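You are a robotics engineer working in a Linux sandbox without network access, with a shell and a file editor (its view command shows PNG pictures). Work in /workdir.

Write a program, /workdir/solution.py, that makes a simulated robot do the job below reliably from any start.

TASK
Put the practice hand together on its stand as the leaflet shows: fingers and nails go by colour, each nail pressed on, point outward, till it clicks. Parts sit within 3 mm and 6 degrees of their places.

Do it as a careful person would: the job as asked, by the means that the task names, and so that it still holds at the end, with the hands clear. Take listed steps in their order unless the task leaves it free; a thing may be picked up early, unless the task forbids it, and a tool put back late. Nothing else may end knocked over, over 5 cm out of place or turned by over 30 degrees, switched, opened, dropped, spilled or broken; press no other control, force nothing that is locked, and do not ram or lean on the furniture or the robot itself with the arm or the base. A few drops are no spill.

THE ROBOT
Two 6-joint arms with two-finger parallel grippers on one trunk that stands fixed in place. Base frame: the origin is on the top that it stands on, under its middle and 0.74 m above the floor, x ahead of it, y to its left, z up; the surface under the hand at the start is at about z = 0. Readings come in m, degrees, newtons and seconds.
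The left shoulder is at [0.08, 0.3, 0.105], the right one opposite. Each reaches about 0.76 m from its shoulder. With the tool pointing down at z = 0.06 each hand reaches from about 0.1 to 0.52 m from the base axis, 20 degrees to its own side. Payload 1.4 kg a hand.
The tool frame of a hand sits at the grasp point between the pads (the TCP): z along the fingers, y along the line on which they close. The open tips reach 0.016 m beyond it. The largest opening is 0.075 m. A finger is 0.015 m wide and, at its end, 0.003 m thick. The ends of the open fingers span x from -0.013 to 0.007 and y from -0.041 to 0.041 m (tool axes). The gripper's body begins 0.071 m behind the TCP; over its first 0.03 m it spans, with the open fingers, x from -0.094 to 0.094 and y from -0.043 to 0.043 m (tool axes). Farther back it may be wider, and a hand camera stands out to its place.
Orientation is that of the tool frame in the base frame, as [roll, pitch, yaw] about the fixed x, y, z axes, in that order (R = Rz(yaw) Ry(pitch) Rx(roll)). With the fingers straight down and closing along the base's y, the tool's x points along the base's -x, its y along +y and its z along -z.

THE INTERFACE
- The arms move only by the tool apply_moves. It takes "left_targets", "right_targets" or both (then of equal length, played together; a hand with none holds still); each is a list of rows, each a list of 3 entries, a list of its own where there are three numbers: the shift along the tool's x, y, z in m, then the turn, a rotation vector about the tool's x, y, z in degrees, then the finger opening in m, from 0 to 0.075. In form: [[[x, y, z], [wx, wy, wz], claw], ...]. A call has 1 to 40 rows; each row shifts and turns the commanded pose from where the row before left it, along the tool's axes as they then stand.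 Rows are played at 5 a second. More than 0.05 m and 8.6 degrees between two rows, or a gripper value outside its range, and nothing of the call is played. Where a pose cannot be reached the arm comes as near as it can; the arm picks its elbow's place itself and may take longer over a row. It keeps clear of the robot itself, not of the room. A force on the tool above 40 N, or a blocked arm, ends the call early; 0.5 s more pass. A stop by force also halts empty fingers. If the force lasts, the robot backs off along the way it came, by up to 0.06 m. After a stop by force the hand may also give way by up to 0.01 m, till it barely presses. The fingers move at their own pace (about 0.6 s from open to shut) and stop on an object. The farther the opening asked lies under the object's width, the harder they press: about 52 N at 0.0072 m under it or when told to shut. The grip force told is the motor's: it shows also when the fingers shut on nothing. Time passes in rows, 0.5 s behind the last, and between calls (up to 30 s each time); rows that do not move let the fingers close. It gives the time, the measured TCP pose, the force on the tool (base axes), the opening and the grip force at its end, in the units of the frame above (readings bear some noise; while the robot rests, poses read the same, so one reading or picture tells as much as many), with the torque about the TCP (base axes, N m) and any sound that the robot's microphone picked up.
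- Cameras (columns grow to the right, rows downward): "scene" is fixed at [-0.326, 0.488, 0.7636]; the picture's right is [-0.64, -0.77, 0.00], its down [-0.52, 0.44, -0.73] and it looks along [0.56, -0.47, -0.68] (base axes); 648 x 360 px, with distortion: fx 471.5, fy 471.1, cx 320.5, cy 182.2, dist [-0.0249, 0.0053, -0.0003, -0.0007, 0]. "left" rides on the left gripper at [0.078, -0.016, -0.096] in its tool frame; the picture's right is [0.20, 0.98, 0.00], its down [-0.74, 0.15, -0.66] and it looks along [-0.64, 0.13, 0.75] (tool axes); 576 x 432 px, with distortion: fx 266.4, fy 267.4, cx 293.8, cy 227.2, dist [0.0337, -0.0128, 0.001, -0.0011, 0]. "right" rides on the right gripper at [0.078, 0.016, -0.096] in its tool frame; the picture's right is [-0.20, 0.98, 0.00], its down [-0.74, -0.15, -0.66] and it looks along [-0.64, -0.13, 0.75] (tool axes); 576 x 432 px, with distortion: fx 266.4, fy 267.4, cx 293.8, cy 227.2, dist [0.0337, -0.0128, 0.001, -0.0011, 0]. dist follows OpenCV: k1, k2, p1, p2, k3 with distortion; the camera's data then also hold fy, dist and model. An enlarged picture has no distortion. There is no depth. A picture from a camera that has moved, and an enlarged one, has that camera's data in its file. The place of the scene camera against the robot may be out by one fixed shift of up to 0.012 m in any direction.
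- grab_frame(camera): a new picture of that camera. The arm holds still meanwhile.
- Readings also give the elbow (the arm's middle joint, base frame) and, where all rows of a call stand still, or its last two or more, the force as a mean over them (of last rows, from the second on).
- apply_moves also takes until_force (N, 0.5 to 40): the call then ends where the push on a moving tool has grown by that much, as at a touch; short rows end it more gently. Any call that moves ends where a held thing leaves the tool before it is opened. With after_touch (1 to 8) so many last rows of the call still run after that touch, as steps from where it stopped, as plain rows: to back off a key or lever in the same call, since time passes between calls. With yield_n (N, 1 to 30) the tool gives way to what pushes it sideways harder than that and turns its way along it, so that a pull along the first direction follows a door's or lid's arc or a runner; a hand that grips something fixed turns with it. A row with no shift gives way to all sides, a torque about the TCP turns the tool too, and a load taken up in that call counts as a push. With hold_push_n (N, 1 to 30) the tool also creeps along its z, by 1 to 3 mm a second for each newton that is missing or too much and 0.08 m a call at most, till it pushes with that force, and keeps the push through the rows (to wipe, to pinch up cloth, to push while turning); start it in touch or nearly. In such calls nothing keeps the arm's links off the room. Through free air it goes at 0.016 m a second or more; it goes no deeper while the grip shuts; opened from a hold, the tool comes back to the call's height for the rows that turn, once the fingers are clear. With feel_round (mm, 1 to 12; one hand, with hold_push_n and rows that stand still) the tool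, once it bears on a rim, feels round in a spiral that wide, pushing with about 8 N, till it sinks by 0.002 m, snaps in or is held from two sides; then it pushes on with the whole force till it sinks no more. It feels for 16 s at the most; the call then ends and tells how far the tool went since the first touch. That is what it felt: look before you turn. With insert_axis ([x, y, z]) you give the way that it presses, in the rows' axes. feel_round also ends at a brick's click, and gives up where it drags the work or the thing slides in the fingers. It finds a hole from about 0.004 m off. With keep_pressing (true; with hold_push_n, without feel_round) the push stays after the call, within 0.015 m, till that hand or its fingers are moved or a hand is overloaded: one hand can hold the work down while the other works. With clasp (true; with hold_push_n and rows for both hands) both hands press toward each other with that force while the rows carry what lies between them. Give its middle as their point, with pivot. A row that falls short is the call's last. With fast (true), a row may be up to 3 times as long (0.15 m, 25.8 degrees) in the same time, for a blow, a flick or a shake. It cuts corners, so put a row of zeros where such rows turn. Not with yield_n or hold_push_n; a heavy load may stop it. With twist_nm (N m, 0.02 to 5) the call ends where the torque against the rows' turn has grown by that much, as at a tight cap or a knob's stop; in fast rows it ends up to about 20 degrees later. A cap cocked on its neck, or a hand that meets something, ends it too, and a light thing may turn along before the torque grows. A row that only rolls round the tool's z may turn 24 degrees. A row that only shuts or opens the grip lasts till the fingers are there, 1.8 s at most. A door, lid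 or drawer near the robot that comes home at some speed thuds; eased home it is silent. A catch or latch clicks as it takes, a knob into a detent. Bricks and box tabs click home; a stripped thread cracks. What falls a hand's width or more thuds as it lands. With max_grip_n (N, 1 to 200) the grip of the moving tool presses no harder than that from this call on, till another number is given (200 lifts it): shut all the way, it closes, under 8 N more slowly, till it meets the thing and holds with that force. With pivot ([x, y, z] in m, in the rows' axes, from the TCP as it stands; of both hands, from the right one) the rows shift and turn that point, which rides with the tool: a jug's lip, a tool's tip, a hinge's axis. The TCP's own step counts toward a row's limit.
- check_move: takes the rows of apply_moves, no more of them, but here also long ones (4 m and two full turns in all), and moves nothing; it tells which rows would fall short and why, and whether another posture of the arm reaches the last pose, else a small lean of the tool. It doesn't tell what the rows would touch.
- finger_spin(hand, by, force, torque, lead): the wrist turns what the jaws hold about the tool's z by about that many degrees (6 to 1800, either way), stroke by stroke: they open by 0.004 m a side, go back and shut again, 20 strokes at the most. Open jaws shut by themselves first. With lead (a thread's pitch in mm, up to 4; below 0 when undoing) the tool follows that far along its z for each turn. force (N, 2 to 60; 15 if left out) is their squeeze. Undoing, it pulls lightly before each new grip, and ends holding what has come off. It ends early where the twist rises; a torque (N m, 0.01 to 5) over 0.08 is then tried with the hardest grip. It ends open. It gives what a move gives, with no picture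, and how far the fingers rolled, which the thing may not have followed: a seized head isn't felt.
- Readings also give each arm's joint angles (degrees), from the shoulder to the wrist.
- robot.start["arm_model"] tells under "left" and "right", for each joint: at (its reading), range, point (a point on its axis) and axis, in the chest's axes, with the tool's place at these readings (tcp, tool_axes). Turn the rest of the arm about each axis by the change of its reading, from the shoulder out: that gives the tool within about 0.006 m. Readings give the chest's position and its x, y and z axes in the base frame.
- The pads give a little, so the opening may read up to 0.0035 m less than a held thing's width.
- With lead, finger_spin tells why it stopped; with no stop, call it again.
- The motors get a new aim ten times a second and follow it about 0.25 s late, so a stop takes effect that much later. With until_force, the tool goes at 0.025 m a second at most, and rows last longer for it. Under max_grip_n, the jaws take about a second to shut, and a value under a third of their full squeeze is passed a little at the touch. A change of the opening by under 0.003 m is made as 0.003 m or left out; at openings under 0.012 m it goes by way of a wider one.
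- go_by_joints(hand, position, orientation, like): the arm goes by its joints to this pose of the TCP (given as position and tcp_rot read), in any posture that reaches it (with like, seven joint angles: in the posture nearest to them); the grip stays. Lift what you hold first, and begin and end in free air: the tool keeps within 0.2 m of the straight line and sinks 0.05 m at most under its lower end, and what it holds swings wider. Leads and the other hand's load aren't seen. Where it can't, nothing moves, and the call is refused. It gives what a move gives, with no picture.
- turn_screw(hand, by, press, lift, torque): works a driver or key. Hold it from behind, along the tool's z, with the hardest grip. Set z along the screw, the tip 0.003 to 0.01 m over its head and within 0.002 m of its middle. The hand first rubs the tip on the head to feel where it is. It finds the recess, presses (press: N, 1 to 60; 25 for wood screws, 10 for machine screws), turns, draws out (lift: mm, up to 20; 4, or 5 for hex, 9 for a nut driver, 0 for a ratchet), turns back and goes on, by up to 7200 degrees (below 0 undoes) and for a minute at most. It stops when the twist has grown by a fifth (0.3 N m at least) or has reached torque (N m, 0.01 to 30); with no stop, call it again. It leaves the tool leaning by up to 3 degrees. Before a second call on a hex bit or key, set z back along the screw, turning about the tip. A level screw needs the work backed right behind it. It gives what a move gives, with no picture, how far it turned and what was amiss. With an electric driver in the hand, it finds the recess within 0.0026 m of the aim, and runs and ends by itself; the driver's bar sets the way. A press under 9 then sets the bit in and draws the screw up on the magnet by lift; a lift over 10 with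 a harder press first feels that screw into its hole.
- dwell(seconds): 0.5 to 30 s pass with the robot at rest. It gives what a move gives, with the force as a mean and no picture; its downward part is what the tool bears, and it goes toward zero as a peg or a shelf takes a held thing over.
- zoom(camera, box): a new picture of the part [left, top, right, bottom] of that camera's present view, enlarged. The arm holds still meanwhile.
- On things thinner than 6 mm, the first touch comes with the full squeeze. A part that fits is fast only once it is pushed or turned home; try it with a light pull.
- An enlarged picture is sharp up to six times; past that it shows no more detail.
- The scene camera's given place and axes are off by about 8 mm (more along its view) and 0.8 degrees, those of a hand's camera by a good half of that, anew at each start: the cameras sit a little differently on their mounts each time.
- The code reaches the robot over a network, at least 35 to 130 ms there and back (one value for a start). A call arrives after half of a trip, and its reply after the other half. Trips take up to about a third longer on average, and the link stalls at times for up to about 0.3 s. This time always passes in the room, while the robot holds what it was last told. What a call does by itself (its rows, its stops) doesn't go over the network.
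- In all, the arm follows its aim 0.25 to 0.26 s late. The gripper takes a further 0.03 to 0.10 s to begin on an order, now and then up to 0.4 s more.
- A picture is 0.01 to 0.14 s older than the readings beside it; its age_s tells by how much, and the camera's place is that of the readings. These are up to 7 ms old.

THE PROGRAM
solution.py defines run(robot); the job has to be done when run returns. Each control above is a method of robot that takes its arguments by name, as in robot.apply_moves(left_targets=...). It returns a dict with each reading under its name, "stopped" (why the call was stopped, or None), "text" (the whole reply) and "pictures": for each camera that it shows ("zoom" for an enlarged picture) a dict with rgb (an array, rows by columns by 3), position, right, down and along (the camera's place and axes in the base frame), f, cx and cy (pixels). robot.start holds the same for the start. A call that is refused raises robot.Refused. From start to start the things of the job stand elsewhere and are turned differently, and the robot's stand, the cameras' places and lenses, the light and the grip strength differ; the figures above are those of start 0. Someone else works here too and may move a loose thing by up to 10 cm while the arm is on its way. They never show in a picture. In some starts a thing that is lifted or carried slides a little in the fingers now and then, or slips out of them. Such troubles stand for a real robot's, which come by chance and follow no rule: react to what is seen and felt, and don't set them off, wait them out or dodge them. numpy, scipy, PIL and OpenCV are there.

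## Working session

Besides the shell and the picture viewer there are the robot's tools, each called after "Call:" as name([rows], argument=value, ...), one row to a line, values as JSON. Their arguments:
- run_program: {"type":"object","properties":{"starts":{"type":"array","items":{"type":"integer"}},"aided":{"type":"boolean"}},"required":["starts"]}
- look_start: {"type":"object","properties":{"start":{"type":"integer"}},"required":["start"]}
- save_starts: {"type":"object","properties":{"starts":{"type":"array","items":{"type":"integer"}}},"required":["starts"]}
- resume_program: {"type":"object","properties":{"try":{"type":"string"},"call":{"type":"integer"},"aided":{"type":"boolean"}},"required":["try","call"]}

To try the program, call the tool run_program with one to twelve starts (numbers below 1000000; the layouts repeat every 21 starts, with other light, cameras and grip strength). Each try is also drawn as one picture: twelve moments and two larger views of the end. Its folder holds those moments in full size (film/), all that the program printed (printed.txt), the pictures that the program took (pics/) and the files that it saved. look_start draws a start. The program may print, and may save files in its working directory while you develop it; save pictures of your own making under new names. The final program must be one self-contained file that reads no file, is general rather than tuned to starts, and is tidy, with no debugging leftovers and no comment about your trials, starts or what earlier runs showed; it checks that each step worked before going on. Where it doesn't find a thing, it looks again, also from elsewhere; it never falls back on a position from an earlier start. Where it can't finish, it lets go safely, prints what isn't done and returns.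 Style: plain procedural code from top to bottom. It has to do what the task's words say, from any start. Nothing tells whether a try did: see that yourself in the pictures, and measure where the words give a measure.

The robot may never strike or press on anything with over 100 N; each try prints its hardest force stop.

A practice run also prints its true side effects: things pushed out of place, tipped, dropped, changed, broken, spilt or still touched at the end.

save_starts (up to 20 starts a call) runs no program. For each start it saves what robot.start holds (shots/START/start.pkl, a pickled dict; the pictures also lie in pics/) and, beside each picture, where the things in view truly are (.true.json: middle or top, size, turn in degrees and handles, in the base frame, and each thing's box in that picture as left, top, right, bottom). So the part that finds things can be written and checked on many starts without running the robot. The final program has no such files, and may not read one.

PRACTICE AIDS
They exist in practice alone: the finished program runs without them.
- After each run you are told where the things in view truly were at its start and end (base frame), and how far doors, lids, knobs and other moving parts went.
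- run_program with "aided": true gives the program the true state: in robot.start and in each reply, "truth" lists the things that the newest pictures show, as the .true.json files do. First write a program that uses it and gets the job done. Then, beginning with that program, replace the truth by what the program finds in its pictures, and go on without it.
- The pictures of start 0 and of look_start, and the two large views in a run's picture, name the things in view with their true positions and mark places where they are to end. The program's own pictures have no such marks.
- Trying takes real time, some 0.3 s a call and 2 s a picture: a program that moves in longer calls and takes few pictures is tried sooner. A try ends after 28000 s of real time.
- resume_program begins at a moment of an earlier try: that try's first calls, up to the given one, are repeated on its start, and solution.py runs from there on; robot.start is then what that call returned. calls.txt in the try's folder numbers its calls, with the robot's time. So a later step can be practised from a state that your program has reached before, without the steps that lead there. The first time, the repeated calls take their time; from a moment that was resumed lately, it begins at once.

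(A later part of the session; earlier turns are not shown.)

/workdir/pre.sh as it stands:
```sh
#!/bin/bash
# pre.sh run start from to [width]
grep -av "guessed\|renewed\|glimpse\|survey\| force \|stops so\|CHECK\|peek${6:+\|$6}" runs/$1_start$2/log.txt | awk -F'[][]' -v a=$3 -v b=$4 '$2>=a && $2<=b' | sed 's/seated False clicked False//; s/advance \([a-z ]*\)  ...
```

```bash
cd /workdir && ./pre.sh 052 490 420 4000 160 "fit " | head -130; grep -a "STOPPED\|stopped in" runs/052_start490/log.txt | cut -c1-400; grep -a "STOPPED\|stopped in" runs/052_start505/log.txt | cut -c1-400
```

```text
[442] set in 0 0 [0.8 1.7 -0.9 0.6 -0.1 0.6] TRUE off [0.6 0.3 -0.5 0.8] tilt 1
[445] review red finger [1.2 1.6 -0.4 2.3 -0.3 -0.3] TRUE off [0.2 0.3 -0.5 -0.2] tilt 0
[445] advance red finger [0.6 0.4 0. 0.2 0.1 -0.1] seated True clicked False T [420. -76. 20.] yaw 61 tilt 0
[445] DONE red finger TRUE off [0.2 0.3 -0.5 -0.2] tilt 0
[448] examine yellow finger True 0.72 lead 0.30 [290.5 36.1 0.8 -0. 1. -2.7] T [289. 70. 8.] yaw 0 tilt 0
[448] adv T [289. 70. 8.] yaw 0 tilt 0
[448] pick right [-0. 39. 18.9 90. 0. 171.] cost 0.2
[468] shut 14.9 T [287. 70. 8.] yaw 0 tilt 0
[470] deliver [-0.3 38.9 19.4 90.5 -1.6 171.6] seat 0.1 rest 1.4 [261. 43. 0. 0.]
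[496] set in 0 0 [-4.1 1.2 -2. 0.5 0.4 1.] TRUE off [0.5 -0.6 -0.5 0.8] tilt 1
[500] review yellow finger [-2.5 -0.2 0.1 0.2 0.6 0.7] TRUE off [0.5 -0.6 -0.5 0.8] tilt 0
[500] advance yellow finger [-1.1 0. -0. 0. -0. 1.] seated True clicked False T [444. -6. 20.] yaw 22 tilt 0
[500] DONE yellow finger TRUE off [0.5 -0.6 -0.5 0.8] tilt 0
[504] examine green finger True 0.68 lead 0.27 [109.9 158.3 -0.6 -53.6 0.8 2.9] T [142. 179. 8.] yaw -53 tilt 0
[504] adv T [142. 179. 8.] yaw -53 tilt 0
[504] pick right [2.3 44. 19.9 90. 8. 171.] cost 1.6
[514] shut 15.5 T [143. 179. 8.] yaw -53 tilt 0
[516] deliver [1.2 44.9 23.9 90. 5.1 171.3] seat 1.3 rest 1.6 [135. 117. 0. 0.]
[531] SETBACK something is in the way of the right hand
[532] adv T [475. 7. 84.] yaw 3 tilt 19
[532] deliver [1.1 44.6 23.7 90. 4.7 171.1] seat 2.3 rest 2.4 [343. -7. 0. 0.]
[545] review green finger [-145.4 36.4 -17.4 0. 1.2 64.7] TRUE off [-135.7 34. -12.5 64.5] tilt 0
[545] adv T [305. 8. 8.] yaw 68 tilt 0
[545] pick left [-2.4 46.3 20.5 -90. 8. 162.] cost 0.9
[566] shut 16.0 T [305. 7. 8.] yaw 68 tilt 0
[567] deliver [-1.8 47. 20.7 -89.8 7.5 162.5] seat 0.7 rest 2.1 [319. -15. 0. 0.]
[597] set in 0 0 [0.8 1.4 -1.4 1.2 -0.8 -0.4] TRUE off [-0.8 -0. 0.5 -1.5] tilt 3
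[600] review green finger [-0.4 2. -4. 3.7 1.9 -1.] TRUE off [-0.8 -0. -0.5 -1.5] tilt 0
[600] advance green finger [-0.4 0.3 0. 0.2 0.1 -1.8] seated True clicked False T [477. 7. 20.] yaw 2 tilt 0
[600] DONE green finger TRUE off [-0.8 -0. -0.5 -1.5] tilt 0
[603] examine blue finger True 0.82 lead 0.47 [402.1 157.1 1. 114.7 0.4 1.5] T [369. 141. 8.] yaw 115 tilt 0
[603] adv T [369. 141. 8.] yaw 115 tilt 0
[603] pick left [-2.2 45.8 19.6 90. -8. -153.] cost 0.9
[615] shut 15.7 T [369. 141. 8.] yaw 115 tilt 0
[617] deliver [-1.3 46.2 20. 90.2 -6.5 -152.8] seat 0.2 rest 1.5 [417. 169. 0. 0.]
[656] set in 0 0 [0.7 -1. 1.7 -1. -0.2 0.1] TRUE off [-1. -0.4 1.5 -0.2] tilt 3
[660] review blue finger [-0. -2. 5.2 -0.6 -1.5 -0.7] TRUE off [-1. -0.4 -0.5 -0.2] tilt 0
[660] advance blue finger [0. -0.6 0. 0.1 -0.1 -0.6] seated True clicked False T [509. -1. 20.] yaw -14 tilt 0
[660] DONE blue finger TRUE off [-1. -0.4 -0.5 -0.2] tilt 0
[666] examine purple finger True 0.66 lead 0.44 [215.1 86.8 0.6 168.3 2.1 -1.2] T [210. 59. 8.] yaw 169 tilt 0
[666] adv T [210. 59. 8.] yaw 169 tilt 0
[666] pick left [0. 32.7 18. 90. 0. 180.] cost 1.9
[676] shut 14.4 T [210. 59. 8.] yaw 169 tilt 0
[678] deliver [0.2 33.6 18.2 90.4 2.4 -179.7] seat inf rest 2.0 [221. 55. 0. 0.]
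[683]  row 25 (left hand): the held thing left the tool
[683] SETBACK the purple finger slipped out of the jaws
[696] examine purple finger False 0.41 lead 0.01 [170. 102. -1.3 -120.8 2.8 -0.3] T [195. 88. 8.] yaw 59 tilt 180
[699] examine purple finger True 0.46 lead 0.04 [170.7 101.6 14.9 -121.1 -0.2 -174.2] T [195. 88. 8.] yaw 59 tilt 180
[699] adv T [195. 88. 8.] yaw 59 tilt 180
[699] pinch right merit 2.1 opening 26 [0. 39.8 -3.1 -90. 0. 0.] [[0. 38.7 6.4]]
[736] down [-0.8 -0.5 -0.8 0. 0.1 0.2] T [195. 88. 8.] yaw 59 tilt 180
[738] shut 14.7 T [194. 86. 8.] yaw 60 tilt 175
[739] lifted T [194. 85. 37.] yaw 59 tilt 175 14.7
[739] deliver [0.3 40.1 -2.5 -89.4 1.6 0.7] seat inf rest 33.7 [181. 107. 0. -150.]
[751] review purple finger [-368.8 -56.5 6.6 -19. -150.5 4.9] TRUE off [-361.2 -3.1 -12.5 165.] tilt 180
[751] adv T [196. 128. 8.] yaw 132 tilt 180
[751] pinch right merit 2.1 opening 24 [0. 37.3 -3.6 -90. 0.1 -8.4] [[0. 37.6 6.]]
[774] down [-0.3 -0.4 -0.8 -0.2 -0.1 0.1] T [196. 128. 8.] yaw 132 tilt 180
[776] shut 17.6 T [196. 128. 10.] yaw 132 tilt 180
[777] lifted T [195. 126. 37.] yaw 132 tilt 179 17.6
[777] deliver [-1.9 37.6 -3.6 -89.4 -9.9 -5.5] seat inf rest 30.8 [199. 93. 0. 135.]
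[791] review purple finger [-349.1 -53.5 1.3 -56. 122.2 21.4] TRUE off [-388.6 -12.5 -11.5 -130.] tilt 131
[791] adv T [197. 127. 9.] yaw -163 tilt 131
[791] pinch left merit 1.3 opening 23 [-11.5 30.5 6.4 88.3 82.1 0.] [[-2. 31.3 7.7]]
[791] END GAP right [-5.5 68.5]
[825] SETBACK something is in the way of the left hand
[826] adv T [189. 124. 8.] yaw 131 tilt 90
[826] pinch left merit 0.9 opening 25 [-2.9 36.6 -4.4 90.5 18. 0.] [[0. 37.7 4.6]]
[844] SETBACK the purple finger is not where it was
[848] examine purple finger True 0.46 lead 0.02 [193.2 97.5 14.9 20.4 -1.3 127.8] T [189. 124. 8.] yaw 131 tilt 90
[848] adv T [189. 124. 8.] yaw 131 tilt 90
[848] pinch left merit 1.5 opening 22 [-11.8 36.7 6.8 90.3 84.4 -0.4] [[-2.4 37.8 7.7]]
[868] down [-0.2 0.4 -0.9 0. 0.4 0.3] T [189. 124. 8.] yaw 131 tilt 90
[870] shut 18.2 T [189. 125. 8.] yaw -144 tilt 90
[872] lifted T [189. 125. 39.] yaw -117 tilt 90 18.2
[872] deliver [-12.2 37.2 4.5 81. 77.5 8.7] seat inf rest 13.0 [257. 55. 0. 45.]
[888] review purple finger [-278.7 -46.8 -7.9 -21.1 42.7 64.5] TRUE off [-288.2 3.1 -12.5 172.] tilt 90
[888] adv T [263. 91. 8.] yaw 139 tilt 90
[888] pick left [-0. 33.5 19.4 -90. 0. 162.] cost 2.1
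[896] SETBACK the purple finger is not where it was
[900] examine purple finger True 0.47 lead 0.04 [268.2 64.5 9.2 26.3 2. 87.3] T [263. 91. 8.] yaw 139 tilt 90
[900] adv T [263. 91. 8.] yaw 139 tilt 90
[900] pick left [-9. 34.9 21.4 -90. 32. 153.] cost 5.4
[910] SETBACK something is in the way of the left hand
[912] adv T [262. 90. 8.] yaw 140 tilt 90
[912] pinch left merit 2.2 opening 31 [-11.7 33. 7.7 -107.5 90. -163.5] [[-2.2 33.9 7.7]]
[931] SETBACK the purple finger is not where it was
[936] examine purple finger True 0.40 lead 0.05 [267.4 63.8 9.1 27.2 2.3 87.2] T [262. 90. 8.] yaw 140 tilt 90
[936] adv T [262. 90. 8.] yaw 140 tilt 90
[936] pinch right merit 2.2 opening 23 [-11.8 31. 7.7 154.2 -90. -128.6] [[-2.2 32. 7.7]]
[968] down [-0.3 -0.2 0. 0.2 -0.6 0.2] T [261. 90. 8.] yaw 140 tilt 90
[970] shut 14.9 T [260. 89. 8.] yaw -154 tilt 90
[972] lifted T [261. 90. 35.] yaw -124 tilt 90 14.9
[972] deliver [-12.4 31.3 7.2 -114.4 -88.9 -37.2] seat inf rest 10.1 [281. 11. 0. 30.]
[985] review purple finger [-227.3 -82.1 -13.2 3.1 27.2 8.6] TRUE off [-194. -44.3 -12.5 113.] tilt 90
[985] adv T [307. 26. 8.] yaw 80 tilt 90
[985] pick right [-0. 28.3 19.5 90. -0. 153.] cost 1.0
[993] SETBACK the purple finger is not where it was
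[997] examine purple finger True 0.63 lead 0.41 [284.1 6.7 10.6 -32.1 -1.7 90.4] T [307. 26. 8.] yaw 80 tilt 90
[997] adv T [307. 26. 8.] yaw 80 tilt 90
[997] pinch left merit 2.2 opening 25 [-11.9 35.1 7.7 -75.2 90. 161.3] [[-2.4 35.5 7.7]]
[1028] down [-0.6 -0.5 -0.2 0.1 0.3 -0.] T [307. 26. 8.] yaw 80 tilt 90
[1030] shut 15.0 T [307. 27. 8.] yaw 139 tilt 90
[1032] lifted T [307. 27. 39.] yaw 138 tilt 93 14.7
[1032] deliver [-13.2 34.1 6.8 81.2 86.3 4.4] seat inf rest 12.8 [293. 41. 0. 45.]
[1038]  row 3 (left hand): the held thing left the tool
[1038] SETBACK the purple finger slipped out of the jaws
[1044] examine purple finger True 0.48 lead 0.09 [318.8 69.3 15.3 48.5 -2.6 160.2] T [300. 88. 8.] yaw -130 tilt 180
[1044] adv T [300. 88. 8.] yaw -130 tilt 180
[1044] pinch right merit 1.9 opening 24 [-0.1 25.6 -5.3 -89.9 -0.5 -3.8] [[-0. 25.2 4.3]]
[1078] down [-0.7 0.1 -0.2 -0.3 -0.2 0.2] T [300. 88. 8.] yaw -130 tilt 180
[1080] shut 15.8 T [300. 88. 8.] yaw -130 tilt 180
[1081] lifted T [300. 87. 39.] yaw -130 tilt 180 15.8
[1081] deliver [1.8 27.8 -5. -89.7 8.6 -1.4] seat inf rest 28.0 [301. 99. 0. -120.]
[1096] review purple finger [-263. 3.2 4.3 -24.8 -111.5 -6.9] TRUE off [-250.7 57.1 -12.5 153.] tilt 180
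[1096] adv T [318. 123. 8.] yaw 120 tilt 180
[1096] pinch right merit 2.2 opening 23 [10.6 21.1 7.7 -73.4 89.9 -45.3] [[1.8 24.7 7.7]]
[1116] SETBACK the purple finger is not where it was
[1130] examine purple finger False 0.30 lead 0.06 [291.7 109.9 2.8 -62.3 -1.4 -5.4] T [318. 123. 8.] yaw 120 tilt 180
[1135] examine purple finger True 0.32 lead 0.03 [292.3 109.4 1.7 -60.1 1.9 -3.4] T [318. 123. 8.] yaw 120 tilt 180
[1135] adv T [318. 123. 8.] yaw 120 tilt 180
[1135] pick right [-0. 28.3 19.5 90. -0. 153.] cost 1.0
[1158] shut 14.1 T [317. 125. 10.] yaw 121 tilt 178
[1159] deliver [0.8 28. 18.9 88.1 -0.2 154.4] seat 0.5 rest 2.2 [275. 87. 0. 0.]
[1185] set in 0 0 [-1.4 -1.7 6.7 -0.6 0.4 -0.2] TRUE off [1.3 56.1 2.5 178.] tilt 175
[1189] review purple finger [1.3 0.2 5.5 3.8 -3.7 -1.5] TRUE off [1. 54.7 -0.5 178.] tilt 180
[1189] advance purple finger [0.3 0.9 0.1 1.2 -0.7 -1.9] seated True clicked False T [536. -25. 20.] yaw 145 tilt 180
[1189] DONE purple finger TRUE off [1. 54.7 -0.5 178.] tilt 180
[1206] examine red nail True 2.34 lead 0.65 [291.2 140.5 5.7 63.5 0.4 169.9] T [292. 141. 6.] yaw -117 tilt 170
[1206] adv T [292. 141. 6.] yaw -117 tilt 170
[193] STOPPED stopped in row 22 (right hand): the force on the tool passed its limit at 55 N (the readings are from after the stop); the commanded pose is now the measured one
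[306] STOPPED stopped in row 13 (left hand): the held thing left the tool; the commanded pose is now the measured one
[683] STOPPED stopped in row 25 (left hand): the held thing left the tool; the commanded pose is now the measured one
[1038] STOPPED stopped in row 3 (left hand): the held thing left the tool; the commanded pose is now the measured one
[1840] STOPPED stopped in row 29 (left hand): the held thing left the tool; the commanded pose is now the measured one
[1900] STOPPED stopped in row 3 (right hand): the held thing left the tool; the commanded pose is now the measured one
[3599] STOPPED stopped in row 3 (right hand): the held thing left the tool; the commanded pose is now the measured one
[3857] STOPPED stopped in row 4 (right hand): the held thing left the tool; the commanded pose is now the measured one
[205] STOPPED stopped in row 32 (left hand): the force on the tool passed its limit at 46 N (the readings are from after the stop); the commanded pose is now the measured one
```

```bash
cd /workdir && ./pre.sh 052 490 1206 4500 130 "fit \|before\|down \|shut\|deliver\|END GAP" | grep -av "examine.*False" | head -170
```

```text
[1206] examine red nail True 2.34 lead 0.65 [291.2 140.5 5.7 63.5 0.4 169.9] T [292. 141. 6.] yaw -117 tilt 170
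[1206] adv T [292. 141. 6.] yaw -117 tilt 170
[1206] pick right [0. -2.4 -16.5 -90. 0. -0.] cost 0.0
[1282] review red nail [55.7 202.7 -15.3 -26.7 -10.5 35.7] TRUE off [53.1 201.7 -15.2 36.4] tilt 24
[1282] adv T [248. 80. 6.] yaw 98 tilt 24
[1282] pick right [0. -1.4 15.1 90. 0. 180.] cost 0.3
[1352] pressed 0 0 False [-0.8 -0.7 -0.6 -0.9 1.5 0.2] TRUE off [0.3 -0.7 1.8 -1.] tilt 2
[1356] TEXT heard: snap
[1358] harder True [-1.3 -0.2 -0.7 -1.7 1.4 0.4] TRUE off [0.3 -0.7 0.8 -1.] tilt 2
[1362] review red nail [-1.5 0.2 -0.3 0.7 2.9 0.5] TRUE off [0.3 -0.7 1.8 -1.] tilt 4
[1362] advance red nail [-0.5 0.2 -0.3 0.5 1. 0.6] seated True clicked True T [398. -66. 23.] yaw 62 tilt 4
[1362] DONE red nail TRUE off [0.3 -0.7 1.8 -1.] tilt 4
[1370] examine yellow nail True 2.68 lead 0.32 [155.6 11.4 4.5 57.3 -23.6 -4.3] T [156. 10. 6.] yaw 57 tilt 24
[1370] adv T [156. 10. 6.] yaw 57 tilt 24
[1370] pick right [-0. -5.8 16.2 90. -0. 153.] cost 0.9
[1436] pressed 0 0 False [-0.1 1.3 4.7 -0. 0.2 -0.6] TRUE off [-1.2 -2.7 7.8 -1.] tilt 1
[1459] pressed 0.7 0 False [-1.3 -1.4 3. -0.2 0.5 -0.2] TRUE off [-2.3 -5.5 6.8 -0.] tilt 0
[1468] harder False [-1.9 -1.8 2.8 -0.1 0.2 -0.2] TRUE off [-1.4 -5.9 6.8 -0.] tilt 1
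[1471] review yellow nail [-1.8 -2.5 4.4 -0.3 -0.1 0.1] TRUE off [-1.4 -5.9 6.8 -0.] tilt 0
[1471] advance yellow nail [-0.5 -0.4 3.2 -0.1 -0.8 0.3] seated True clicked False T [431. 20. 28.] yaw 22 tilt 0
[1471] press_home right [0.4 -4.2 21.9 -89.9 4. 178.5]
[1515] examine yellow nail True 1.85 lead 0.10 [428.9 24.3 10.5 25.5 12.9 -1.5] T [427. 22. 18.] yaw -157 tilt 171
[1542] examine yellow finger True 0.16 lead 0.16 [458.7 -41.3 13.1 21.1 6.4 -0.9] T [450. -3. 20.] yaw 13 tilt 0
[1547] examine palm True 0.68 lead 0.68 [487.8 -91.4 11.1 -1.9 0.6 -0.] T [480. -97. 23.] yaw -2 tilt 0
[1559] examine yellow finger True 0.55 lead 0.52 [459.8 -38.2 12.7 13.7 -0.8 -3.1] T [450. -3. 20.] yaw 13 tilt 0
[1571] examine yellow nail True 2.53 lead 0.53 [427.1 25.2 17.1 22. -1.5 -174.3] T [427. 22. 18.] yaw -157 tilt 171
[1571] adv T [427. 22. 18.] yaw -157 tilt 171
[1571] advance yellow finger [-0.2 -0.5 0.1 -0.1 -0.1 -6.7] seated True clicked False T [450. -3. 20.] yaw 13 tilt 0
[1601] review yellow finger [5.5 -4.3 2.1 -2.1 -1.7 4.4] TRUE off [-0. 0. -0.5 3.8] tilt 0
[1601] adv T [410. 15. 18.] yaw -156 tilt 170
[1601] adv T [440. -7. 20.] yaw 26 tilt 0
[1624] review yellow finger [1.5 -2.8 1.3 0.6 1.1 1.] TRUE off [0.4 0.1 -0.5 0.8] tilt 0
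[1624] adv T [410. 15. 18.] yaw -156 tilt 170
[1624] pinch right merit -0.4 opening 41 [2.4 -0.2 -9. 23.4 -3. -9.7] [[1.7 0. 0.6]]
[1650] SETBACK the yellow nail slipped out of the jaws
[1684] examine yellow nail True 1.54 lead 0.01 [391. 24. 12.1 120.3 1.6 -5.9] T [391. 23. 18.] yaw -60 tilt 170
[1684] adv T [391. 23. 18.] yaw -60 tilt 170
[1684] pick left [2.4 -0.6 16.7 -90. -8. 162.] cost 1.1
[1746] pressed 0 0 False [-1.6 -1.8 3. 0.6 0.7 0.1] TRUE off [-1.2 -1.4 7.8 4.7] tilt 177
[1754] harder False [-2.7 -2.2 1.6 0.6 0.4 -0.] TRUE off [-0.8 -0.5 12.8 -93.5] tilt 117
[1766] examine yellow nail True 2.71 lead 0.34 [449.1 34.8 16.7 28.6 1. -38.9] T [449. 33. 17.] yaw 28 tilt 42
[1766] adv T [449. 33. 17.] yaw 28 tilt 42
[1766] pinch left merit 1.3 opening 35 [7.4 0.3 10.2 -174.8 -1.5 141.3] [[2.4 -0. 2.1]]
[1789] lifted T [449. 33. 39.] yaw 26 tilt 42 27.0
[1808] examine yellow nail True 2.86 lead 0.39 [379.4 108.2 4.6 66.3 1.1 37.6] T [381. 107. 5.] yaw 65 tilt 42
[1808] adv T [381. 107. 5.] yaw 65 tilt 42
[1808] pinch left merit 2.0 opening 36 [-7. 0. 9. 180. 0. -142.1] [[-0.3 0. 2.1]]
[1833] lifted T [381. 108. 29.] yaw 65 tilt 42 27.0
[1840]  row 29 (left hand): the held thing left the tool
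[1840] SETBACK the yellow nail slipped out of the jaws
[1859] examine yellow nail True 2.66 lead 0.24 [365.6 60.3 4. -4.6 2.5 39.7] T [366. 59. 5.] yaw -5 tilt 42
[1859] adv T [366. 59. 5.] yaw -5 tilt 42
[1859] pinch right merit 1.5 opening 37 [-8.7 1.1 8.1 171.6 -0.3 -135.] [[-1.3 0. 2.1]]
[1895] lifted T [365. 57. 28.] yaw -3 tilt 42 27.2
[1900]  row 3 (right hand): the held thing left the tool
[1900] SETBACK the yellow nail slipped out of the jaws
[1911] examine yellow nail True 2.66 lead 0.35 [361.5 24. 6.1 -167.5 0.6 171.7] T [362. 23. 6.] yaw 13 tilt 170
[1911] adv T [362. 23. 6.] yaw 13 tilt 170
[1911] pinch right merit 0.4 opening 38 [-6.4 -0.1 -7.3 -172.6 -3. -31.6] [[-2.3 0. 1.3]]
[1940] lifted T [360. 19. 23.] yaw 12 tilt 169 27.2
[1976] examine yellow nail True 2.30 lead 2.30 [358.2 96.6 5.5 -12.7 0.5 -171.4] T [360. 95. 6.] yaw 166 tilt 170
[1976] adv T [360. 95. 6.] yaw 166 tilt 170
[1976] pick left [0. -2.4 -16.5 -90. 0. -0.] cost 0.1
[2039] review yellow nail [-124.7 -5.6 -14.1 -10.4 32.6 -156.3] TRUE off [-121.3 -15.6 -15.2 -156.8] tilt 24
[2039] FAILED yellow nail TRUE off [-121.3 -15.6 -15.2 -156.8] tilt 24
[2059] examine green nail True 2.92 lead 0.32 [334. 44.4 4.1 -0.7 1.1 -39.2] T [335. 42. 5.] yaw -1 tilt 42
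[2059] adv T [335. 42. 5.] yaw -1 tilt 42
[2059] pinch left merit 2.0 opening 40 [7.9 0.1 8.6 0.6 -0.1 -139.3] [[0.9 0. 2.1]]
[2083] lifted T [335. 43. 30.] yaw -2 tilt 42 27.0
[2105] examine green nail True 2.44 lead 0.28 [258.1 74.5 4.7 32.2 0.8 -43.4] T [258. 73. 5.] yaw 32 tilt 42
[2105] adv T [258. 73. 5.] yaw 32 tilt 42
[2105] pinch left merit 2.0 opening 43 [7.9 0.2 8.4 0.8 -0.8 -136.1] [[0.5 0. 2.3]]
[2132] lifted T [256. 76. 26.] yaw 31 tilt 41 27.0
[2159] examine green nail True 2.06 lead 0.25 [262.9 72.9 9.1 36.8 44.8 -1.9] T [264. 71. 9.] yaw 34 tilt 42
[2159] adv T [264. 71. 9.] yaw 34 tilt 42
[2159] pick left [-0. 0.8 16.2 -90. 0. 153.] cost 1.6
[2206] TEXT heard: snap
[2209] pressed 0 0 True [-1. -0.8 0.3 -0.8 -0. -0.2] TRUE off [0.4 -0.2 1.8 1.] tilt 1
[2212] review green nail [-0.2 -0.4 0.7 0.3 -1.1 -0.2] TRUE off [0.4 -0.2 1.8 1.] tilt 1
[2212] advance green nail [-0. -0.1 0.8 0.3 -0.8 -0.1] seated True clicked True T [476. 46. 23.] yaw 3 tilt 1
[2212] DONE green nail TRUE off [0.4 -0.2 1.8 1.] tilt 1
[2223] examine blue nail True 3.21 lead 0.55 [237.2 -4.3 5.3 26.4 -23.6 1.6] T [238. -5. 6.] yaw 26 tilt 24
[2223] adv T [238. -5. 6.] yaw 26 tilt 24
[2223] pick right [-0. -5.8 16.2 90. -0. 153.] cost 1.3
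[2255] SETBACK the blue finger is not where it was
[2258] examine blue finger True 0.74 lead 0.74 [500.5 -36.6 12.8 -14.2 1.9 2.] T [509. -1. 20.] yaw -15 tilt 0
[2265] examine palm True 0.60 lead 0.60 [487.4 -92.8 11. 0.1 0.6 0.1] T [480. -97. 23.] yaw 0 tilt 0
[2268] examine blue finger True 0.65 lead 0.65 [505.6 -36.9 14.4 -14.8 -0.1 0.6] T [509. -1. 20.] yaw -15 tilt 0
[2268] adv T [451. -88. 87.] yaw -112 tilt 30
[2281] review blue nail [-255.4 -124.8 -13.5 -22.7 11.2 -51.6] TRUE off [-240.5 -127. -15.2 -51.2] tilt 24
[2287] adv T [253. -27. 6.] yaw -67 tilt 24
[2287] advance blue finger [0.3 -0.5 0.1 -0.2 0. -1.4] seated True clicked False T [509. -1. 20.] yaw -15 tilt 0
[2287] adv T [253. -27. 6.] yaw -67 tilt 24
[2287] pick left [-2.2 0.1 16. 90. -8. -171.] cost 1.1
[2324] examine blue nail True 2.18 lead 0.29 [334.4 2.9 4.5 -43.6 0.6 42.1] T [336. 2. 5.] yaw -44 tilt 42
[2324] adv T [336. 2. 5.] yaw -44 tilt 42
[2324] pinch right merit 2.0 opening 40 [-8. 0.1 8.5 -180. 0.7 -137.6] [[-0.8 0. 2.3]]
[2358] lifted T [333. -1. 29.] yaw -43 tilt 42 27.0
[2380] examine blue nail True 2.04 lead 0.22 [341.1 31.9 5.3 -21. -0.3 43.7] T [342. 31. 5.] yaw -21 tilt 42
[2380] adv T [342. 31. 5.] yaw -21 tilt 42
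[2380] pinch right merit 2.0 opening 43 [-8.2 0. 8.2 -179.9 0.1 -136.5] [[-0.9 0. 2.1]]
[2411] lifted T [341. 28. 27.] yaw -21 tilt 42 27.0
[2434] examine blue nail True 2.46 lead 0.35 [320. 26.4 4.2 -57.6 -0.1 -42.2] T [320. 25. 5.] yaw -58 tilt 42
[2434] adv T [320. 25. 5.] yaw -58 tilt 42
[2434] pinch right merit 2.0 opening 35 [8.3 0.1 8.4 0.7 0. -137.8] [[1.1 0. 2.1]]
[2464] lifted T [316. 20. 25.] yaw -57 tilt 42 27.0
[2477] review blue nail [-294.6 60.2 -15.8 -4.1 -0.8 -28.6] TRUE off [-283.7 57.1 -15.2 -26.6] tilt 24
[2477] adv T [259. 162. 6.] yaw -42 tilt 24
[2477] pick left [-2.2 0.1 16. 90. -8. -171.] cost 1.1
[2503] SETBACK the blue finger is not where it was
[2506] examine blue finger True 0.59 lead 0.59 [499. -34.9 12.4 -9.3 7.2 1.7] T [509. -1. 20.] yaw -15 tilt 0
[2510] examine palm True 0.64 lead 0.64 [486.7 -93. 11.1 0. 0.6 0.2] T [480. -97. 23.] yaw 0 tilt 0
[2512] examine blue finger True 0.55 lead 0.55 [498.7 -32.6 16.1 -10.9 6. 1.] T [509. -1. 20.] yaw -15 tilt 0
[2512] adv T [461. 56. 75.] yaw -33 tilt 29
[2531] SETBACK something is in the way of the left hand
[2532] adv T [521. 30. 67.] yaw -15 tilt 1
[2546] review blue nail [-208.1 -81.1 -13.4 -26.7 3.8 -21.2] TRUE off [-205.9 -82.5 -15.2 -19.7] tilt 24
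[2546] adv T [298. 7. 6.] yaw -35 tilt 24
[2546] pick right [-0. -5.8 16.2 90. -0. 153.] cost 1.1
[2613] SETBACK the blue finger is not where it was
[2619] examine blue finger True 0.70 lead 0.36 [514.9 -39.7 16.3 -13.3 1.7 0.2] T [510. 0. 20.] yaw -13 tilt 0
[2624] examine palm True 0.63 lead 0.63 [486.9 -92.3 10.8 -0.7 0.3 0.4] T [481. -97. 23.] yaw -1 tilt 0
[2640] examine blue finger True 0.57 lead 0.57 [500.6 -34.8 12.6 -12.3 0. 4.5] T [510. 0. 20.] yaw -13 tilt 0
[2640] adv T [439. -53. 91.] yaw -130 tilt 15
[2655] review blue nail [-213.1 -65.7 -14.2 -24.2 5.1 -21.6] TRUE off [-210.7 -69.9 -15.2 -19.7] tilt 24
[2655] adv T [297. 14. 6.] yaw -33 tilt 24
[2655] pick left [-2.2 -1.4 15.6 90. -8. 180.] cost 1.7
[2696] SETBACK the blue nail slipped out of the jaws
[2708] examine blue nail True 2.46 lead 2.46 [534.1 35.3 15.8 5.7 -0.2 -170.8] T [534. 33. 18.] yaw -175 tilt 170
[2708] adv T [534. 33. 18.] yaw -175 tilt 170
[2708] pinch left merit -0.5 opening 42 [9.5 -0. -9.1 -0.4 0.1 -32.5] [[5.3 0. -0.5]]
[2734] lifted T [533. 36. 43.] yaw -175 tilt 170 27.0
[2760] examine blue nail True 1.92 lead 1.92 [298.9 24.8 5.1 60.4 0.5 -171.7] T [300. 24. 6.] yaw -120 tilt 170
[2760] adv T [300. 24. 6.] yaw -120 tilt 170
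[2760] pick left [0. -4.6 -16.5 90. 0. -0.] cost 0.0
[2822] FAILED blue nail TRUE off [-246.6 -32.2 -16.2 82.8] tilt 42
[2861] examine palm True 0.61 lead 0.61 [486.5 -93.6 10.6 -0.7 -0.7 0.1] T [481. -97. 23.] yaw 0 tilt 0
[3059] SETBACK the purple finger is nowhere to be seen
[3229] SETBACK the purple finger is nowhere to be seen
[3390] SETBACK the purple finger is nowhere to be seen
[3442] examine purple finger True 0.17 lead 0.17 [525.4 -47.3 12.4 -36.3 -0.1 -1.7] T [537. -24. 20.] yaw 144 tilt 180
[3454] examine purple nail True 2.42 lead 0.33 [172.8 -36.2 4.7 -72. 0.1 -41.2] T [174. -36. 5.] yaw -72 tilt 42
[3454] adv T [174. -36. 5.] yaw -72 tilt 42
[3454] advance purple finger [-0.2 -0.5 0.5 -0.1 -0.3 -3.4] seated True clicked False T [537. -24. 20.] yaw 144 tilt 180
[3462] SETBACK the purple finger is not where it was
[3462] FAILED purple nail TRUE off [286.6 195.7 -16.2 135.8] tilt 42
[3481] advance palm [-1.4 1.5 -0.1 0.1 -0. -0.1] seated True clicked False T [481. -97. 23.] yaw 0 tilt 0
[3481] DONE palm TRUE off [-0.3 -0.1 0. 0.] tilt 0
[3485] examine palm True 0.62 lead 0.62 [486.9 -91.8 10.2 -0.6 0.4 -0.2] T [481. -97. 23.] yaw 0 tilt 0
[3488] examine red finger True 0.63 lead 0.63 [440.9 -88.4 12.6 61.4 1.2 2.6] T [420. -77. 20.] yaw 63 tilt 0
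[3488] advance red finger [-0.3 0.8 0. 0.3 0.3 -0.5] seated True clicked False T [420. -77. 20.] yaw 63 tilt 0
[3488] DONE red finger TRUE off [0.4 0.9 -0.5 0.8] tilt 0
[3491] examine palm True 0.68 lead 0.68 [486.2 -92.6 11.7 -0.3 -0.5 0.1] T [481. -97. 23.] yaw 0 tilt 0
[3495] examine yellow finger True 0.72 lead 0.72 [456.7 -38. 13.1 24.2 2.3 -0.1] T [444. -6. 20.] yaw 23 tilt 0
[3495] advance yellow finger [0.3 -0.3 0. 0.2 0.2 1.2] seated True clicked False T [444. -6. 20.] yaw 23 tilt 0
[3495] DONE yellow finger TRUE off [1.3 -0.3 -0.5 0.8] tilt 0
[3498] examine palm True 0.66 lead 0.66 [487.3 -92.1 10.6 -0.4 0.4 0.1] T [481. -97. 23.] yaw 0 tilt 0
[3501] examine green finger True 0.78 lead 0.78 [489.4 -27. 0.2 8.4 5.4 -0.4] T [476. 7. 20.] yaw 4 tilt 0
[3501] adv T [476. 7. 20.] yaw 4 tilt 0
[3501] pinch right merit 0.6 opening 24 [0.1 61.5 22.4 -84.4 -0.2 176.9] [[0. 62.1 12.8]]
[3523] DESYNC right [21.8 12.4 5.9 2.9 -4.8 0.1] at [33.5 63.3 23.3 82. -4. 110.3]
[3524] SETBACK the right arm was held up
[3526] adv T [476. 7. 20.] yaw 4 tilt 0
[3526] pinch right merit 0.6 opening 26 [0.1 62.1 22.3 -84.4 -0.4 177.3] [[0. 62.7 12.7]]
[3549] SETBACK something is in the way of the right hand
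[3551] adv T [481. 8. 20.] yaw -2 tilt 0
[3551] pinch right merit -0.4 opening 31 [-2.5 61.1 21.5 102. -16.9 166.8] [[0. 62.7 12.4]]
[3586] lifted T [476. 6. 35.] yaw 6 tilt 5 15.5
[3589] DESYNC right [35.7 -4.8 -14.4 -1.2 -7.3 2.] at [55.1 40.6 60.9 65. -12.3 -43.]
[3589] SETBACK the right arm was held up
```

```bash
cd /workdir && ls runs | awk -F_ '{print $1}' | sort | uniq -c | tail -22 | tr '\n' ' '; echo; for d in runs/04[4-9]_start* runs/05*_start*; do f=$d/log.txt; [ -f $f ] && echo "${d#runs/} $(grep -a 'END calls' $f | cut -c1-7) left:$(grep -ac 'STOPPED.*left the tool' $f) slip:$(grep -ac 'SETBACK.*slipped' $f) picks:$(grep -ac '\] pick ' $f) pinch:$(grep -ac '\] pinch ' $f) fail:$(grep -ac FAILED $f)"; done | column -c 200; cat src/20_shapes.py
```

```text
      3 031       1 032       3 033       1 034       2 035       3 036       1 037       6 038       4 039       5 040       2 041      10 042      12 043       1 044       1 045       8 046       3 047       3 048      11 049       1 050       1 051      12 052 

# ---------------------------------------------------------------- shapes
# Sizes in this section are in mm. A shape has solids, for sight lines and clearance; marks, which
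# are convex outlines that show in a picture as a step of a known tone; and probes, which are groups
# of points at which a sort of surface has to show (1) or must not show (-1).

COLOURS = ("red", "yellow", "green", "blue", "purple")
TONES = {"red": (2, -1, -1), "yellow": (1, 1, -2), "green": (-3, 2, 1), "blue": (-1, 0, 1),
         "purple": (1, -2, 1), "skin": (3, -1, -2), "dark": (-1, -1, -1), "bright": (1, 1, 1)}

PLATE_TOP = 12
PIN_TOP = 29
HOLDER_TOP = 5
POST_TOP = 20
PIN_MIDDLE = (8.5, -40.0)
HOLES = (-19.1, 19.1)
PALM_TOP = 21.1
WRIST_WIDTH = 47.9
DOTS = {"red": (-33.14, -1.46, 20.35), "yellow": (-26.42, 42.51, 20.1), "green": (-8.06, 47.89, 21.9),
        "blue": (10.03, 45.22, 21.9), "purple": (26.14, 35.76, 20.65)}
SOCKETS = {"red": (-45.2, 4.97, 62.2), "yellow": (-31.77, 55.55, 22.2), "green": (-9.13, 61.6, 4.5),
           "blue": (13.03, 58.64, -12.8), "purple": (33.43, 47.48, -32.0)}
PALM_PINCHES = ((0, -62, 0, 45), (-21.4, 62.5, 13, 14), (2.3, 64, -4, 14), (24.7, 56.5, -22, 14),
                (-40.5, 53, 12, 5), (40.3, 45, -18, 4), (-50, -0.5, 52, 5), (-43.5, 14.5, 62, 6))
SOCKET_RADIUS = 6.9
SOCKET_MOUTH = 9.6
SLOT_PLACES = {"red": 46.0, "yellow": 66.1, "green": 75.3, "blue": 68.25, "purple": 52.0}
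FINGER_WIDTHS = {"red": 17.8, "yellow": 17.3, "green": 17.3, "blue": 17.15, "purple": 16.4}
BED_TOP = 9.15
NAIL_TOP = 6.3
TAB_MIDDLE = -3.5
TAB_DEPTH = 5.8
TAB_WIDTH = 3
# The leaflet's panels: the middle of each, and its half sides.
PANELS = np.array([[(-134.3, 191.3), (41.6, -8.4), (13.1, 38.8)], [(-0.4, 188.1), (39, -7.7), (12.4, 36.4)],
                   [(133.7, 191), (42.3, -8.3), (12.8, 39.1)], [(-134.4, 58.8), (41.9, -8.3), (12.9, 38.9)],
                   [(-0.3, 71.1), (47.8, -9.2), (15.2, 45.3)], [(134, 64.5), (44.4, 0), (0, 52.3)]])


def mark(corners, sort, count, noise=0.1, keep=None):
    return Record(corners=np.asarray(corners, float) * MM, sort=sort, tone=unit(np.array(TONES[sort], float)),
                  count=count, noise=noise * MM, keep=keep)


def border(half_x, half_y, z, shares=(-0.85, -0.3, 0.3, 0.85)):
    """Points along the sides of a level rectangle."""
    shares = np.array(shares)
    return np.vstack([box(half_x * shares, (-half_y, half_y), (z,)), box((-half_x, half_x), half_y * shares, (z,))])


def shape(solids, marks, probes=()):
    parts = [np.asarray(part, float) * MM for part in solids]
    corners = np.vstack(parts)
    size = length(np.ptp(corners, axis=0))
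    filled = np.vstack([start + share * (part - start) for part in parts for start in part[::max(len(part) // 6, 1)]
                        for share in (0.25, 0.5, 0.75, 1)])
    filled = filled[np.argsort(filled[:, Z], kind="stable")]
    spaced = np.unique(np.round(filled / (size / 9)), axis=0, return_index=True)[1]
    probes = [Record(sort=sort, sign=sign, points=np.asarray(points, float) * MM) for sort, sign, points in probes]
    return Record(solids=[solid(part) for part in solids], parts=parts, marks=marks, probes=probes,
                  corners=corners[ConvexHull(corners).vertices], points=filled[spaced])


def middle_of(body):
    return (body.shape.corners.min(0) + body.shape.corners.max(0)) / 2


def radius_of(body):
    return length(body.shape.corners - middle_of(body)).max()


def stand_shape():
    rim = np.vstack([ring(x, y, 0, 20) for x in (-87.5, 87.5) for y in (-106.5, 106.5)])
    plate = prism(rim, 0, PLATE_TOP - 0.5)
    x, y = PIN_MIDDLE
    pins = [box((x - 3.5, x + 3.5), (y + at - 3.5, y + at + 3.5), (PLATE_TOP, PIN_TOP - 2)) for at in HOLES]
    heads = [np.vstack([ring(x, y + at, PIN_TOP, 2.6), ring(x, y + at, PIN_TOP - 1.5, 4)]) for at in HOLES]
    return shape([plate] + pins, [mark(plate, "dark", 200, 0.6)] + [mark(head, "bright", 16, 0.3) for head in heads],
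                 [("dark", 1, np.vstack([border(99, 118, PLATE_TOP), border(80, 100, PLATE_TOP)])),
                  ("dark", -1, np.vstack([border(118, 137, 6), border(135, 155, 6)]))])


def holder_shape():
    plate = box((-110, 110), (-22, 22), (0, HOLDER_TOP))
    places = [(x, TAB_MIDDLE, 0) for x in range(-88, 89, 44)]
    posts = [box((-4.5, 4.5), (-7.5, 7.5), (HOLDER_TOP, POST_TOP)) + place for place in places]
    slots = [mark(box((-1.95, 1.95), (-4.75, 4.75), (POST_TOP,)) + place, "dark", 10, 0.5) for place in places]
    return shape([plate] + posts, [mark(plate, "bright", 80, 0.6)] + slots,
                 [("bright", 1, border(104, 16, HOLDER_TOP)), ("table", 1, np.vstack([border(117, 29, 2), border(126, 38, 2)]))])


def leaflet_shape():
    """A card that leans back on a foot, with its print toward -y."""
    card = [(x, y, z) for x in (-210, 210) for y, z in ((-96.5, 0), (96.5, 0), (54.5, 261.5), (58, 265))]

    def printed(panels, points):
        flat = (np.c_[np.ones(len(points)), points[:, :2]] @ PANELS[list(panels)]).reshape(-1, 2)
        return carry(shift(0, -96.5) @ spin(X, 60 * DEG), np.pad(flat, ((0, 0), (0, 1))))

    return shape([card], [mark(printed([k], border(1, 1, 0)), "dark", 24, 1.5) for k in range(6)],
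                 [("dark", 1, printed((0, 4, 5), border(0.85, 0.85, 0, (-0.9, 0.9)))),
                  ("dark", -1, printed(range(6), border(1.2, 1.15, 0, (-0.6, 0.6))))])


def trunk_shape():
    """The robot's post, which leans back from its foot, and the foot and plate of each arm."""
    post = [prism(ring(0, 0, 0, 60), 0, 80), np.vstack([ring(10, 0, 0, 40), ring(-215, 0, 900, 35)])]
    feet = [prism(ring(60, y, 0, 45), 0, 110) for y in (-300, 300)]
    plates = [box((20, 100), (y - 102, y + 102), (0, 20)) for y in (-300, 300)]
    return shape(post + feet + plates, [])


def palm_shape(width=WRIST_WIDTH):
    """The palm is soft: it is as much narrower as its wrist is squeezed."""
    wrist = box((-22.3, 22.3), (-74.5, -30), (0, 18))
    back = prism([(23, -33), (34, -21), (42, 50), (32, 57), (18, 65), (9, 68), (-5, 69), (-15, 68), (-30, 64), (-41, 59),
                  (-44, 46), (-42, 22), (-23, -33)], 0, 18)
    heel = prism([(-23, -33), (-56, 0), (-56, 5), (-51, 15), (-42, 20), (0, 0)], 0, 18)
    squeeze = (min(width / WRIST_WIDTH, 1), 1, 1)
    dots = [mark(ring(*DOTS[colour], 4.06) * squeeze, colour, 16) for colour in COLOURS]
    holes = [mark(ring(0, y, PALM_TOP, 4.5) * squeeze, "dark", 16, 0.2) for y in HOLES]
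    inside = np.vstack([box((-14, 14), (-66, -45, -20), (18,)), box((-22, -8, 10, 24), (2, 28), (20,))])
    outside = prism([(0, -88), (-36, -68), (36, -68), (-38, -45), (38, -45), (-58, -18), (50, -15), (54, 15), (56, 45),
                     (-58, 38), (-45, 74), (0, 83), (38, 72)], 9, 9)
    return shape([part * squeeze for part in (wrist, back, heel)], dots + holes,
                 [("skin", 1, inside), ("skin", -1, outside), ("skin", -1, list(DOTS.values()))])


def finger_section(y, width, top, insets):
    levels = (0, 0.08, 0.25, 0.5, 0.7, 0.85, 0.95, 1)
    return [(side * (width / 2 - inset), y, level * top) for level, inset in zip(levels, insets) for side in (-1, 1)]


def finger_shape(colour, nail_pose=None):
    """The origin lies under the ball's middle, with y toward the tip. A nail that has clicked on is part of it."""
    slot = SLOT_PLACES[colour]
    levels = ((0, 5.2), (2, 5.75), (5, 6.1), (8, 6.25), (10, 6.35), (12, 6.2), (14, 5.4), (15.3, 3.6), (16, 0.5))
    ball = np.vstack([ring(0, 0, z, radius, 24) for z, radius in levels])
    neck = box((-4.1, 4.1), (4, 16), (0, 12))
    rounded, flat = (2.2, 1, 0.2, 0, 0.33, 1.3, 2.95, 4.85), (1.8, 1.15, 0.4, 0, 0, 0, 0.13, 2.05)
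    body = finger_section(16, FINGER_WIDTHS[colour], 15.35, rounded) + finger_section(slot - 10.5, 16.9, 15.35, rounded)
    nose = ((-10.5, 16.05), (3, 16.1), (7, 15.05), (9.5, 12.5), (11.1, 5.65))
    tip = [corner for y, width in nose for corner in finger_section(slot + y, width, BED_TOP, flat)]
    solids = [ball, neck, body, tip]
    marks = [mark(ball, colour, 32, 0.15, lambda at: at[:, Y] < 3.5 * MM),
             mark(body, "skin", 40, 0.25, lambda at: np.abs(at[:, Y] / MM - (slot + 5.5) / 2) < (slot - 30) / 2),
             mark(tip, "skin", 40, 0.15, lambda at: at[:, Y] > (slot - 9) * MM)]
    coloured, skin = [ring(0, 0, 8, 3, 5), (0, 9, 6)], [box((-4, 4), np.linspace(22, slot - 12, 3), (8,))]
    beside = [box((-17, 17), np.linspace(18, slot + 5, 4), (7,)), box((-4, 4), (-12, slot + 21), (6,))]
    if nail_pose is None:
        marks.append(mark(box((-1.95, 1.95), (slot - 4.75, slot + 4.75), (BED_TOP - 0.3,)), "dark", 28))
        skin.append(box((-5, 5), (slot + 5,), (6,)))
    else:
        solids.append(carry(nail_pose, nail_shell(9, 7) * MM) / MM)
        marks.append(mark(carry(nail_pose, nail_shell(19, 13) * MM) / MM, colour, 72, 0.2))
        coloured.append(box((-3, 3), (slot, slot + 8), (12,)))
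    return shape(solids, marks, [(colour, 1, np.vstack(coloured)), ("skin", 1, np.vstack(skin)), ("skin", -1, np.vstack(beside))])


def nail_shell(steps, arcs):
    """Points on a nail's shell. The origin is the middle of its rim, with y toward the point."""
    stations = (0, 0.04, 0.12, 0.3, 0.55, 0.75, 0.9, 1)
    half_widths = (2.32, 5.04, 6.94, 7.65, 7.67, 7.01, 5.47, 2.65)
    heights = (2.7, 4.91, 5.96, 6.37, 6.06, 5.73, 4.97, 2.97)
    along = (1 - np.cos(np.linspace(0, np.pi, steps)))[:, None] / 2
    around = np.linspace(-np.pi / 2, np.pi / 2, arcs)
    x = PchipInterpolator(stations, half_widths)(along) * np.sin(around)
    z = PchipInterpolator(stations, heights)(along) * np.abs(np.cos(around)) ** 0.65
    return np.stack(np.broadcast_arrays(x, 27.7 * (along - 0.5), z), -1).reshape(-1, 3)


def nail_shape(colour):
    tab = box((-TAB_WIDTH / 2, TAB_WIDTH / 2), (TAB_MIDDLE - 4.2, TAB_MIDDLE + 4.2), (-TAB_DEPTH, 2))
    return shape([nail_shell(9, 7), tab], [mark(nail_shell(19, 13), colour, 72, 0.12)],
                 [(colour, 1, np.vstack([ring(0, 0, 3, 1, 10) * (size, 2.1 * size, 1) for size in (2.5, 5)])),
                  (colour, -1, np.vstack([ring(0, 0, 3, 1, 12) * (size, size + 6.5, 1) for size in (11, 16)]))])


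def seat_on_stand():
    return shift(PIN_MIDDLE[X] * MM, PIN_MIDDLE[Y] * MM, PLATE_TOP * MM)


def seat_on_palm(colour):
    x, y, angle = SOCKETS[colour]
    return shift(x * MM, y * MM) @ spin(Z, angle * DEG)


def seat_on_finger(colour):
    return shift(0, (SLOT_PLACES[colour] - TAB_MIDDLE) * MM, BED_TOP * MM)


# A jaw's outline in the tool frame, as x, distance from its inner face, and z: down the outer
# edge on the camera's side, round the tip, and back up the slanted edge.
JAW_OUTLINE = np.array([(7.77, 15.38, -34), (7.48, 10.52, -22), (7.24, 7.13, -13.25), (6.93, 5.52, -3),
                        (7.07, 2.33, 13.96), (6, 0, 14.47), (-5.2, -0.19, 13.74), (-26.9, 0.54, -11),
                        (-48.35, 2.11, -35)])
JAW_SLICES = ((14.3, -5, 2.3), (-3, -20, 5.5), (-13, -29, 7.2), (-34, -48, 15.4), (-71, -80, 24))
JAW_FRONT = 7.2
TIP = np.array([0, 0, 15.5]) * MM
WIDE_OPEN = 0.075
HOUSING = box((-94, 6), (-43, 43), (-130, -71))
GRIPPER_POINTS = np.vstack([box(np.linspace(-94, 6, 7), np.linspace(-45, 45, 7), (-71,)),
                            box((-94, -69, -44, -19, 6), (-45, -22, 0, 22, 45), (-105,)),
                            box((30, 55), (-20, 0, 20), (-110,)), box((68, 91), (-34, -17, 0, 17, 34), (-82,)),
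                            box((108,), (-34, -17, 0, 17, 34), (-101, -115)), box((112,), (-17, 17), (-140,))]) * MM


def jaw_solids(opening):
    """The gripper's housing, and each jaw as a stack of wedges."""
    return [solid(HOUSING)] + [solid([(x, side * (opening / 2 / MM + y), z) for z, back, thick in pair
                                      for x in (back, JAW_FRONT) for y in (0, thick)])
                               for side in (-1, 1) for pair in zip(JAW_SLICES, JAW_SLICES[1:])]


def jaw_points(opening):
    """Points round both jaws, closest together at their ends."""
    depths, backs, thicknesses = np.array(JAW_SLICES[::-1], float).T
    levels = ((TIP[Z] / MM, 4), (11.5, 2), (7, 3), (2, 2), (-4, 3), (-12, 2), (-22, 3), (-34, 2), (-52, 3))
    jaw = np.array([(x, y, z) for z, count in levels for x in np.linspace(np.interp(z, depths, backs), JAW_FRONT, count)
                    for y in (0, np.interp(z, depths, thicknesses))]) * MM + np.multiply.outer(opening, [(0, 0.5, 0)])
    return np.concatenate([jaw, jaw * (1, -1, 1)], -2)
bash: column: command not found
```

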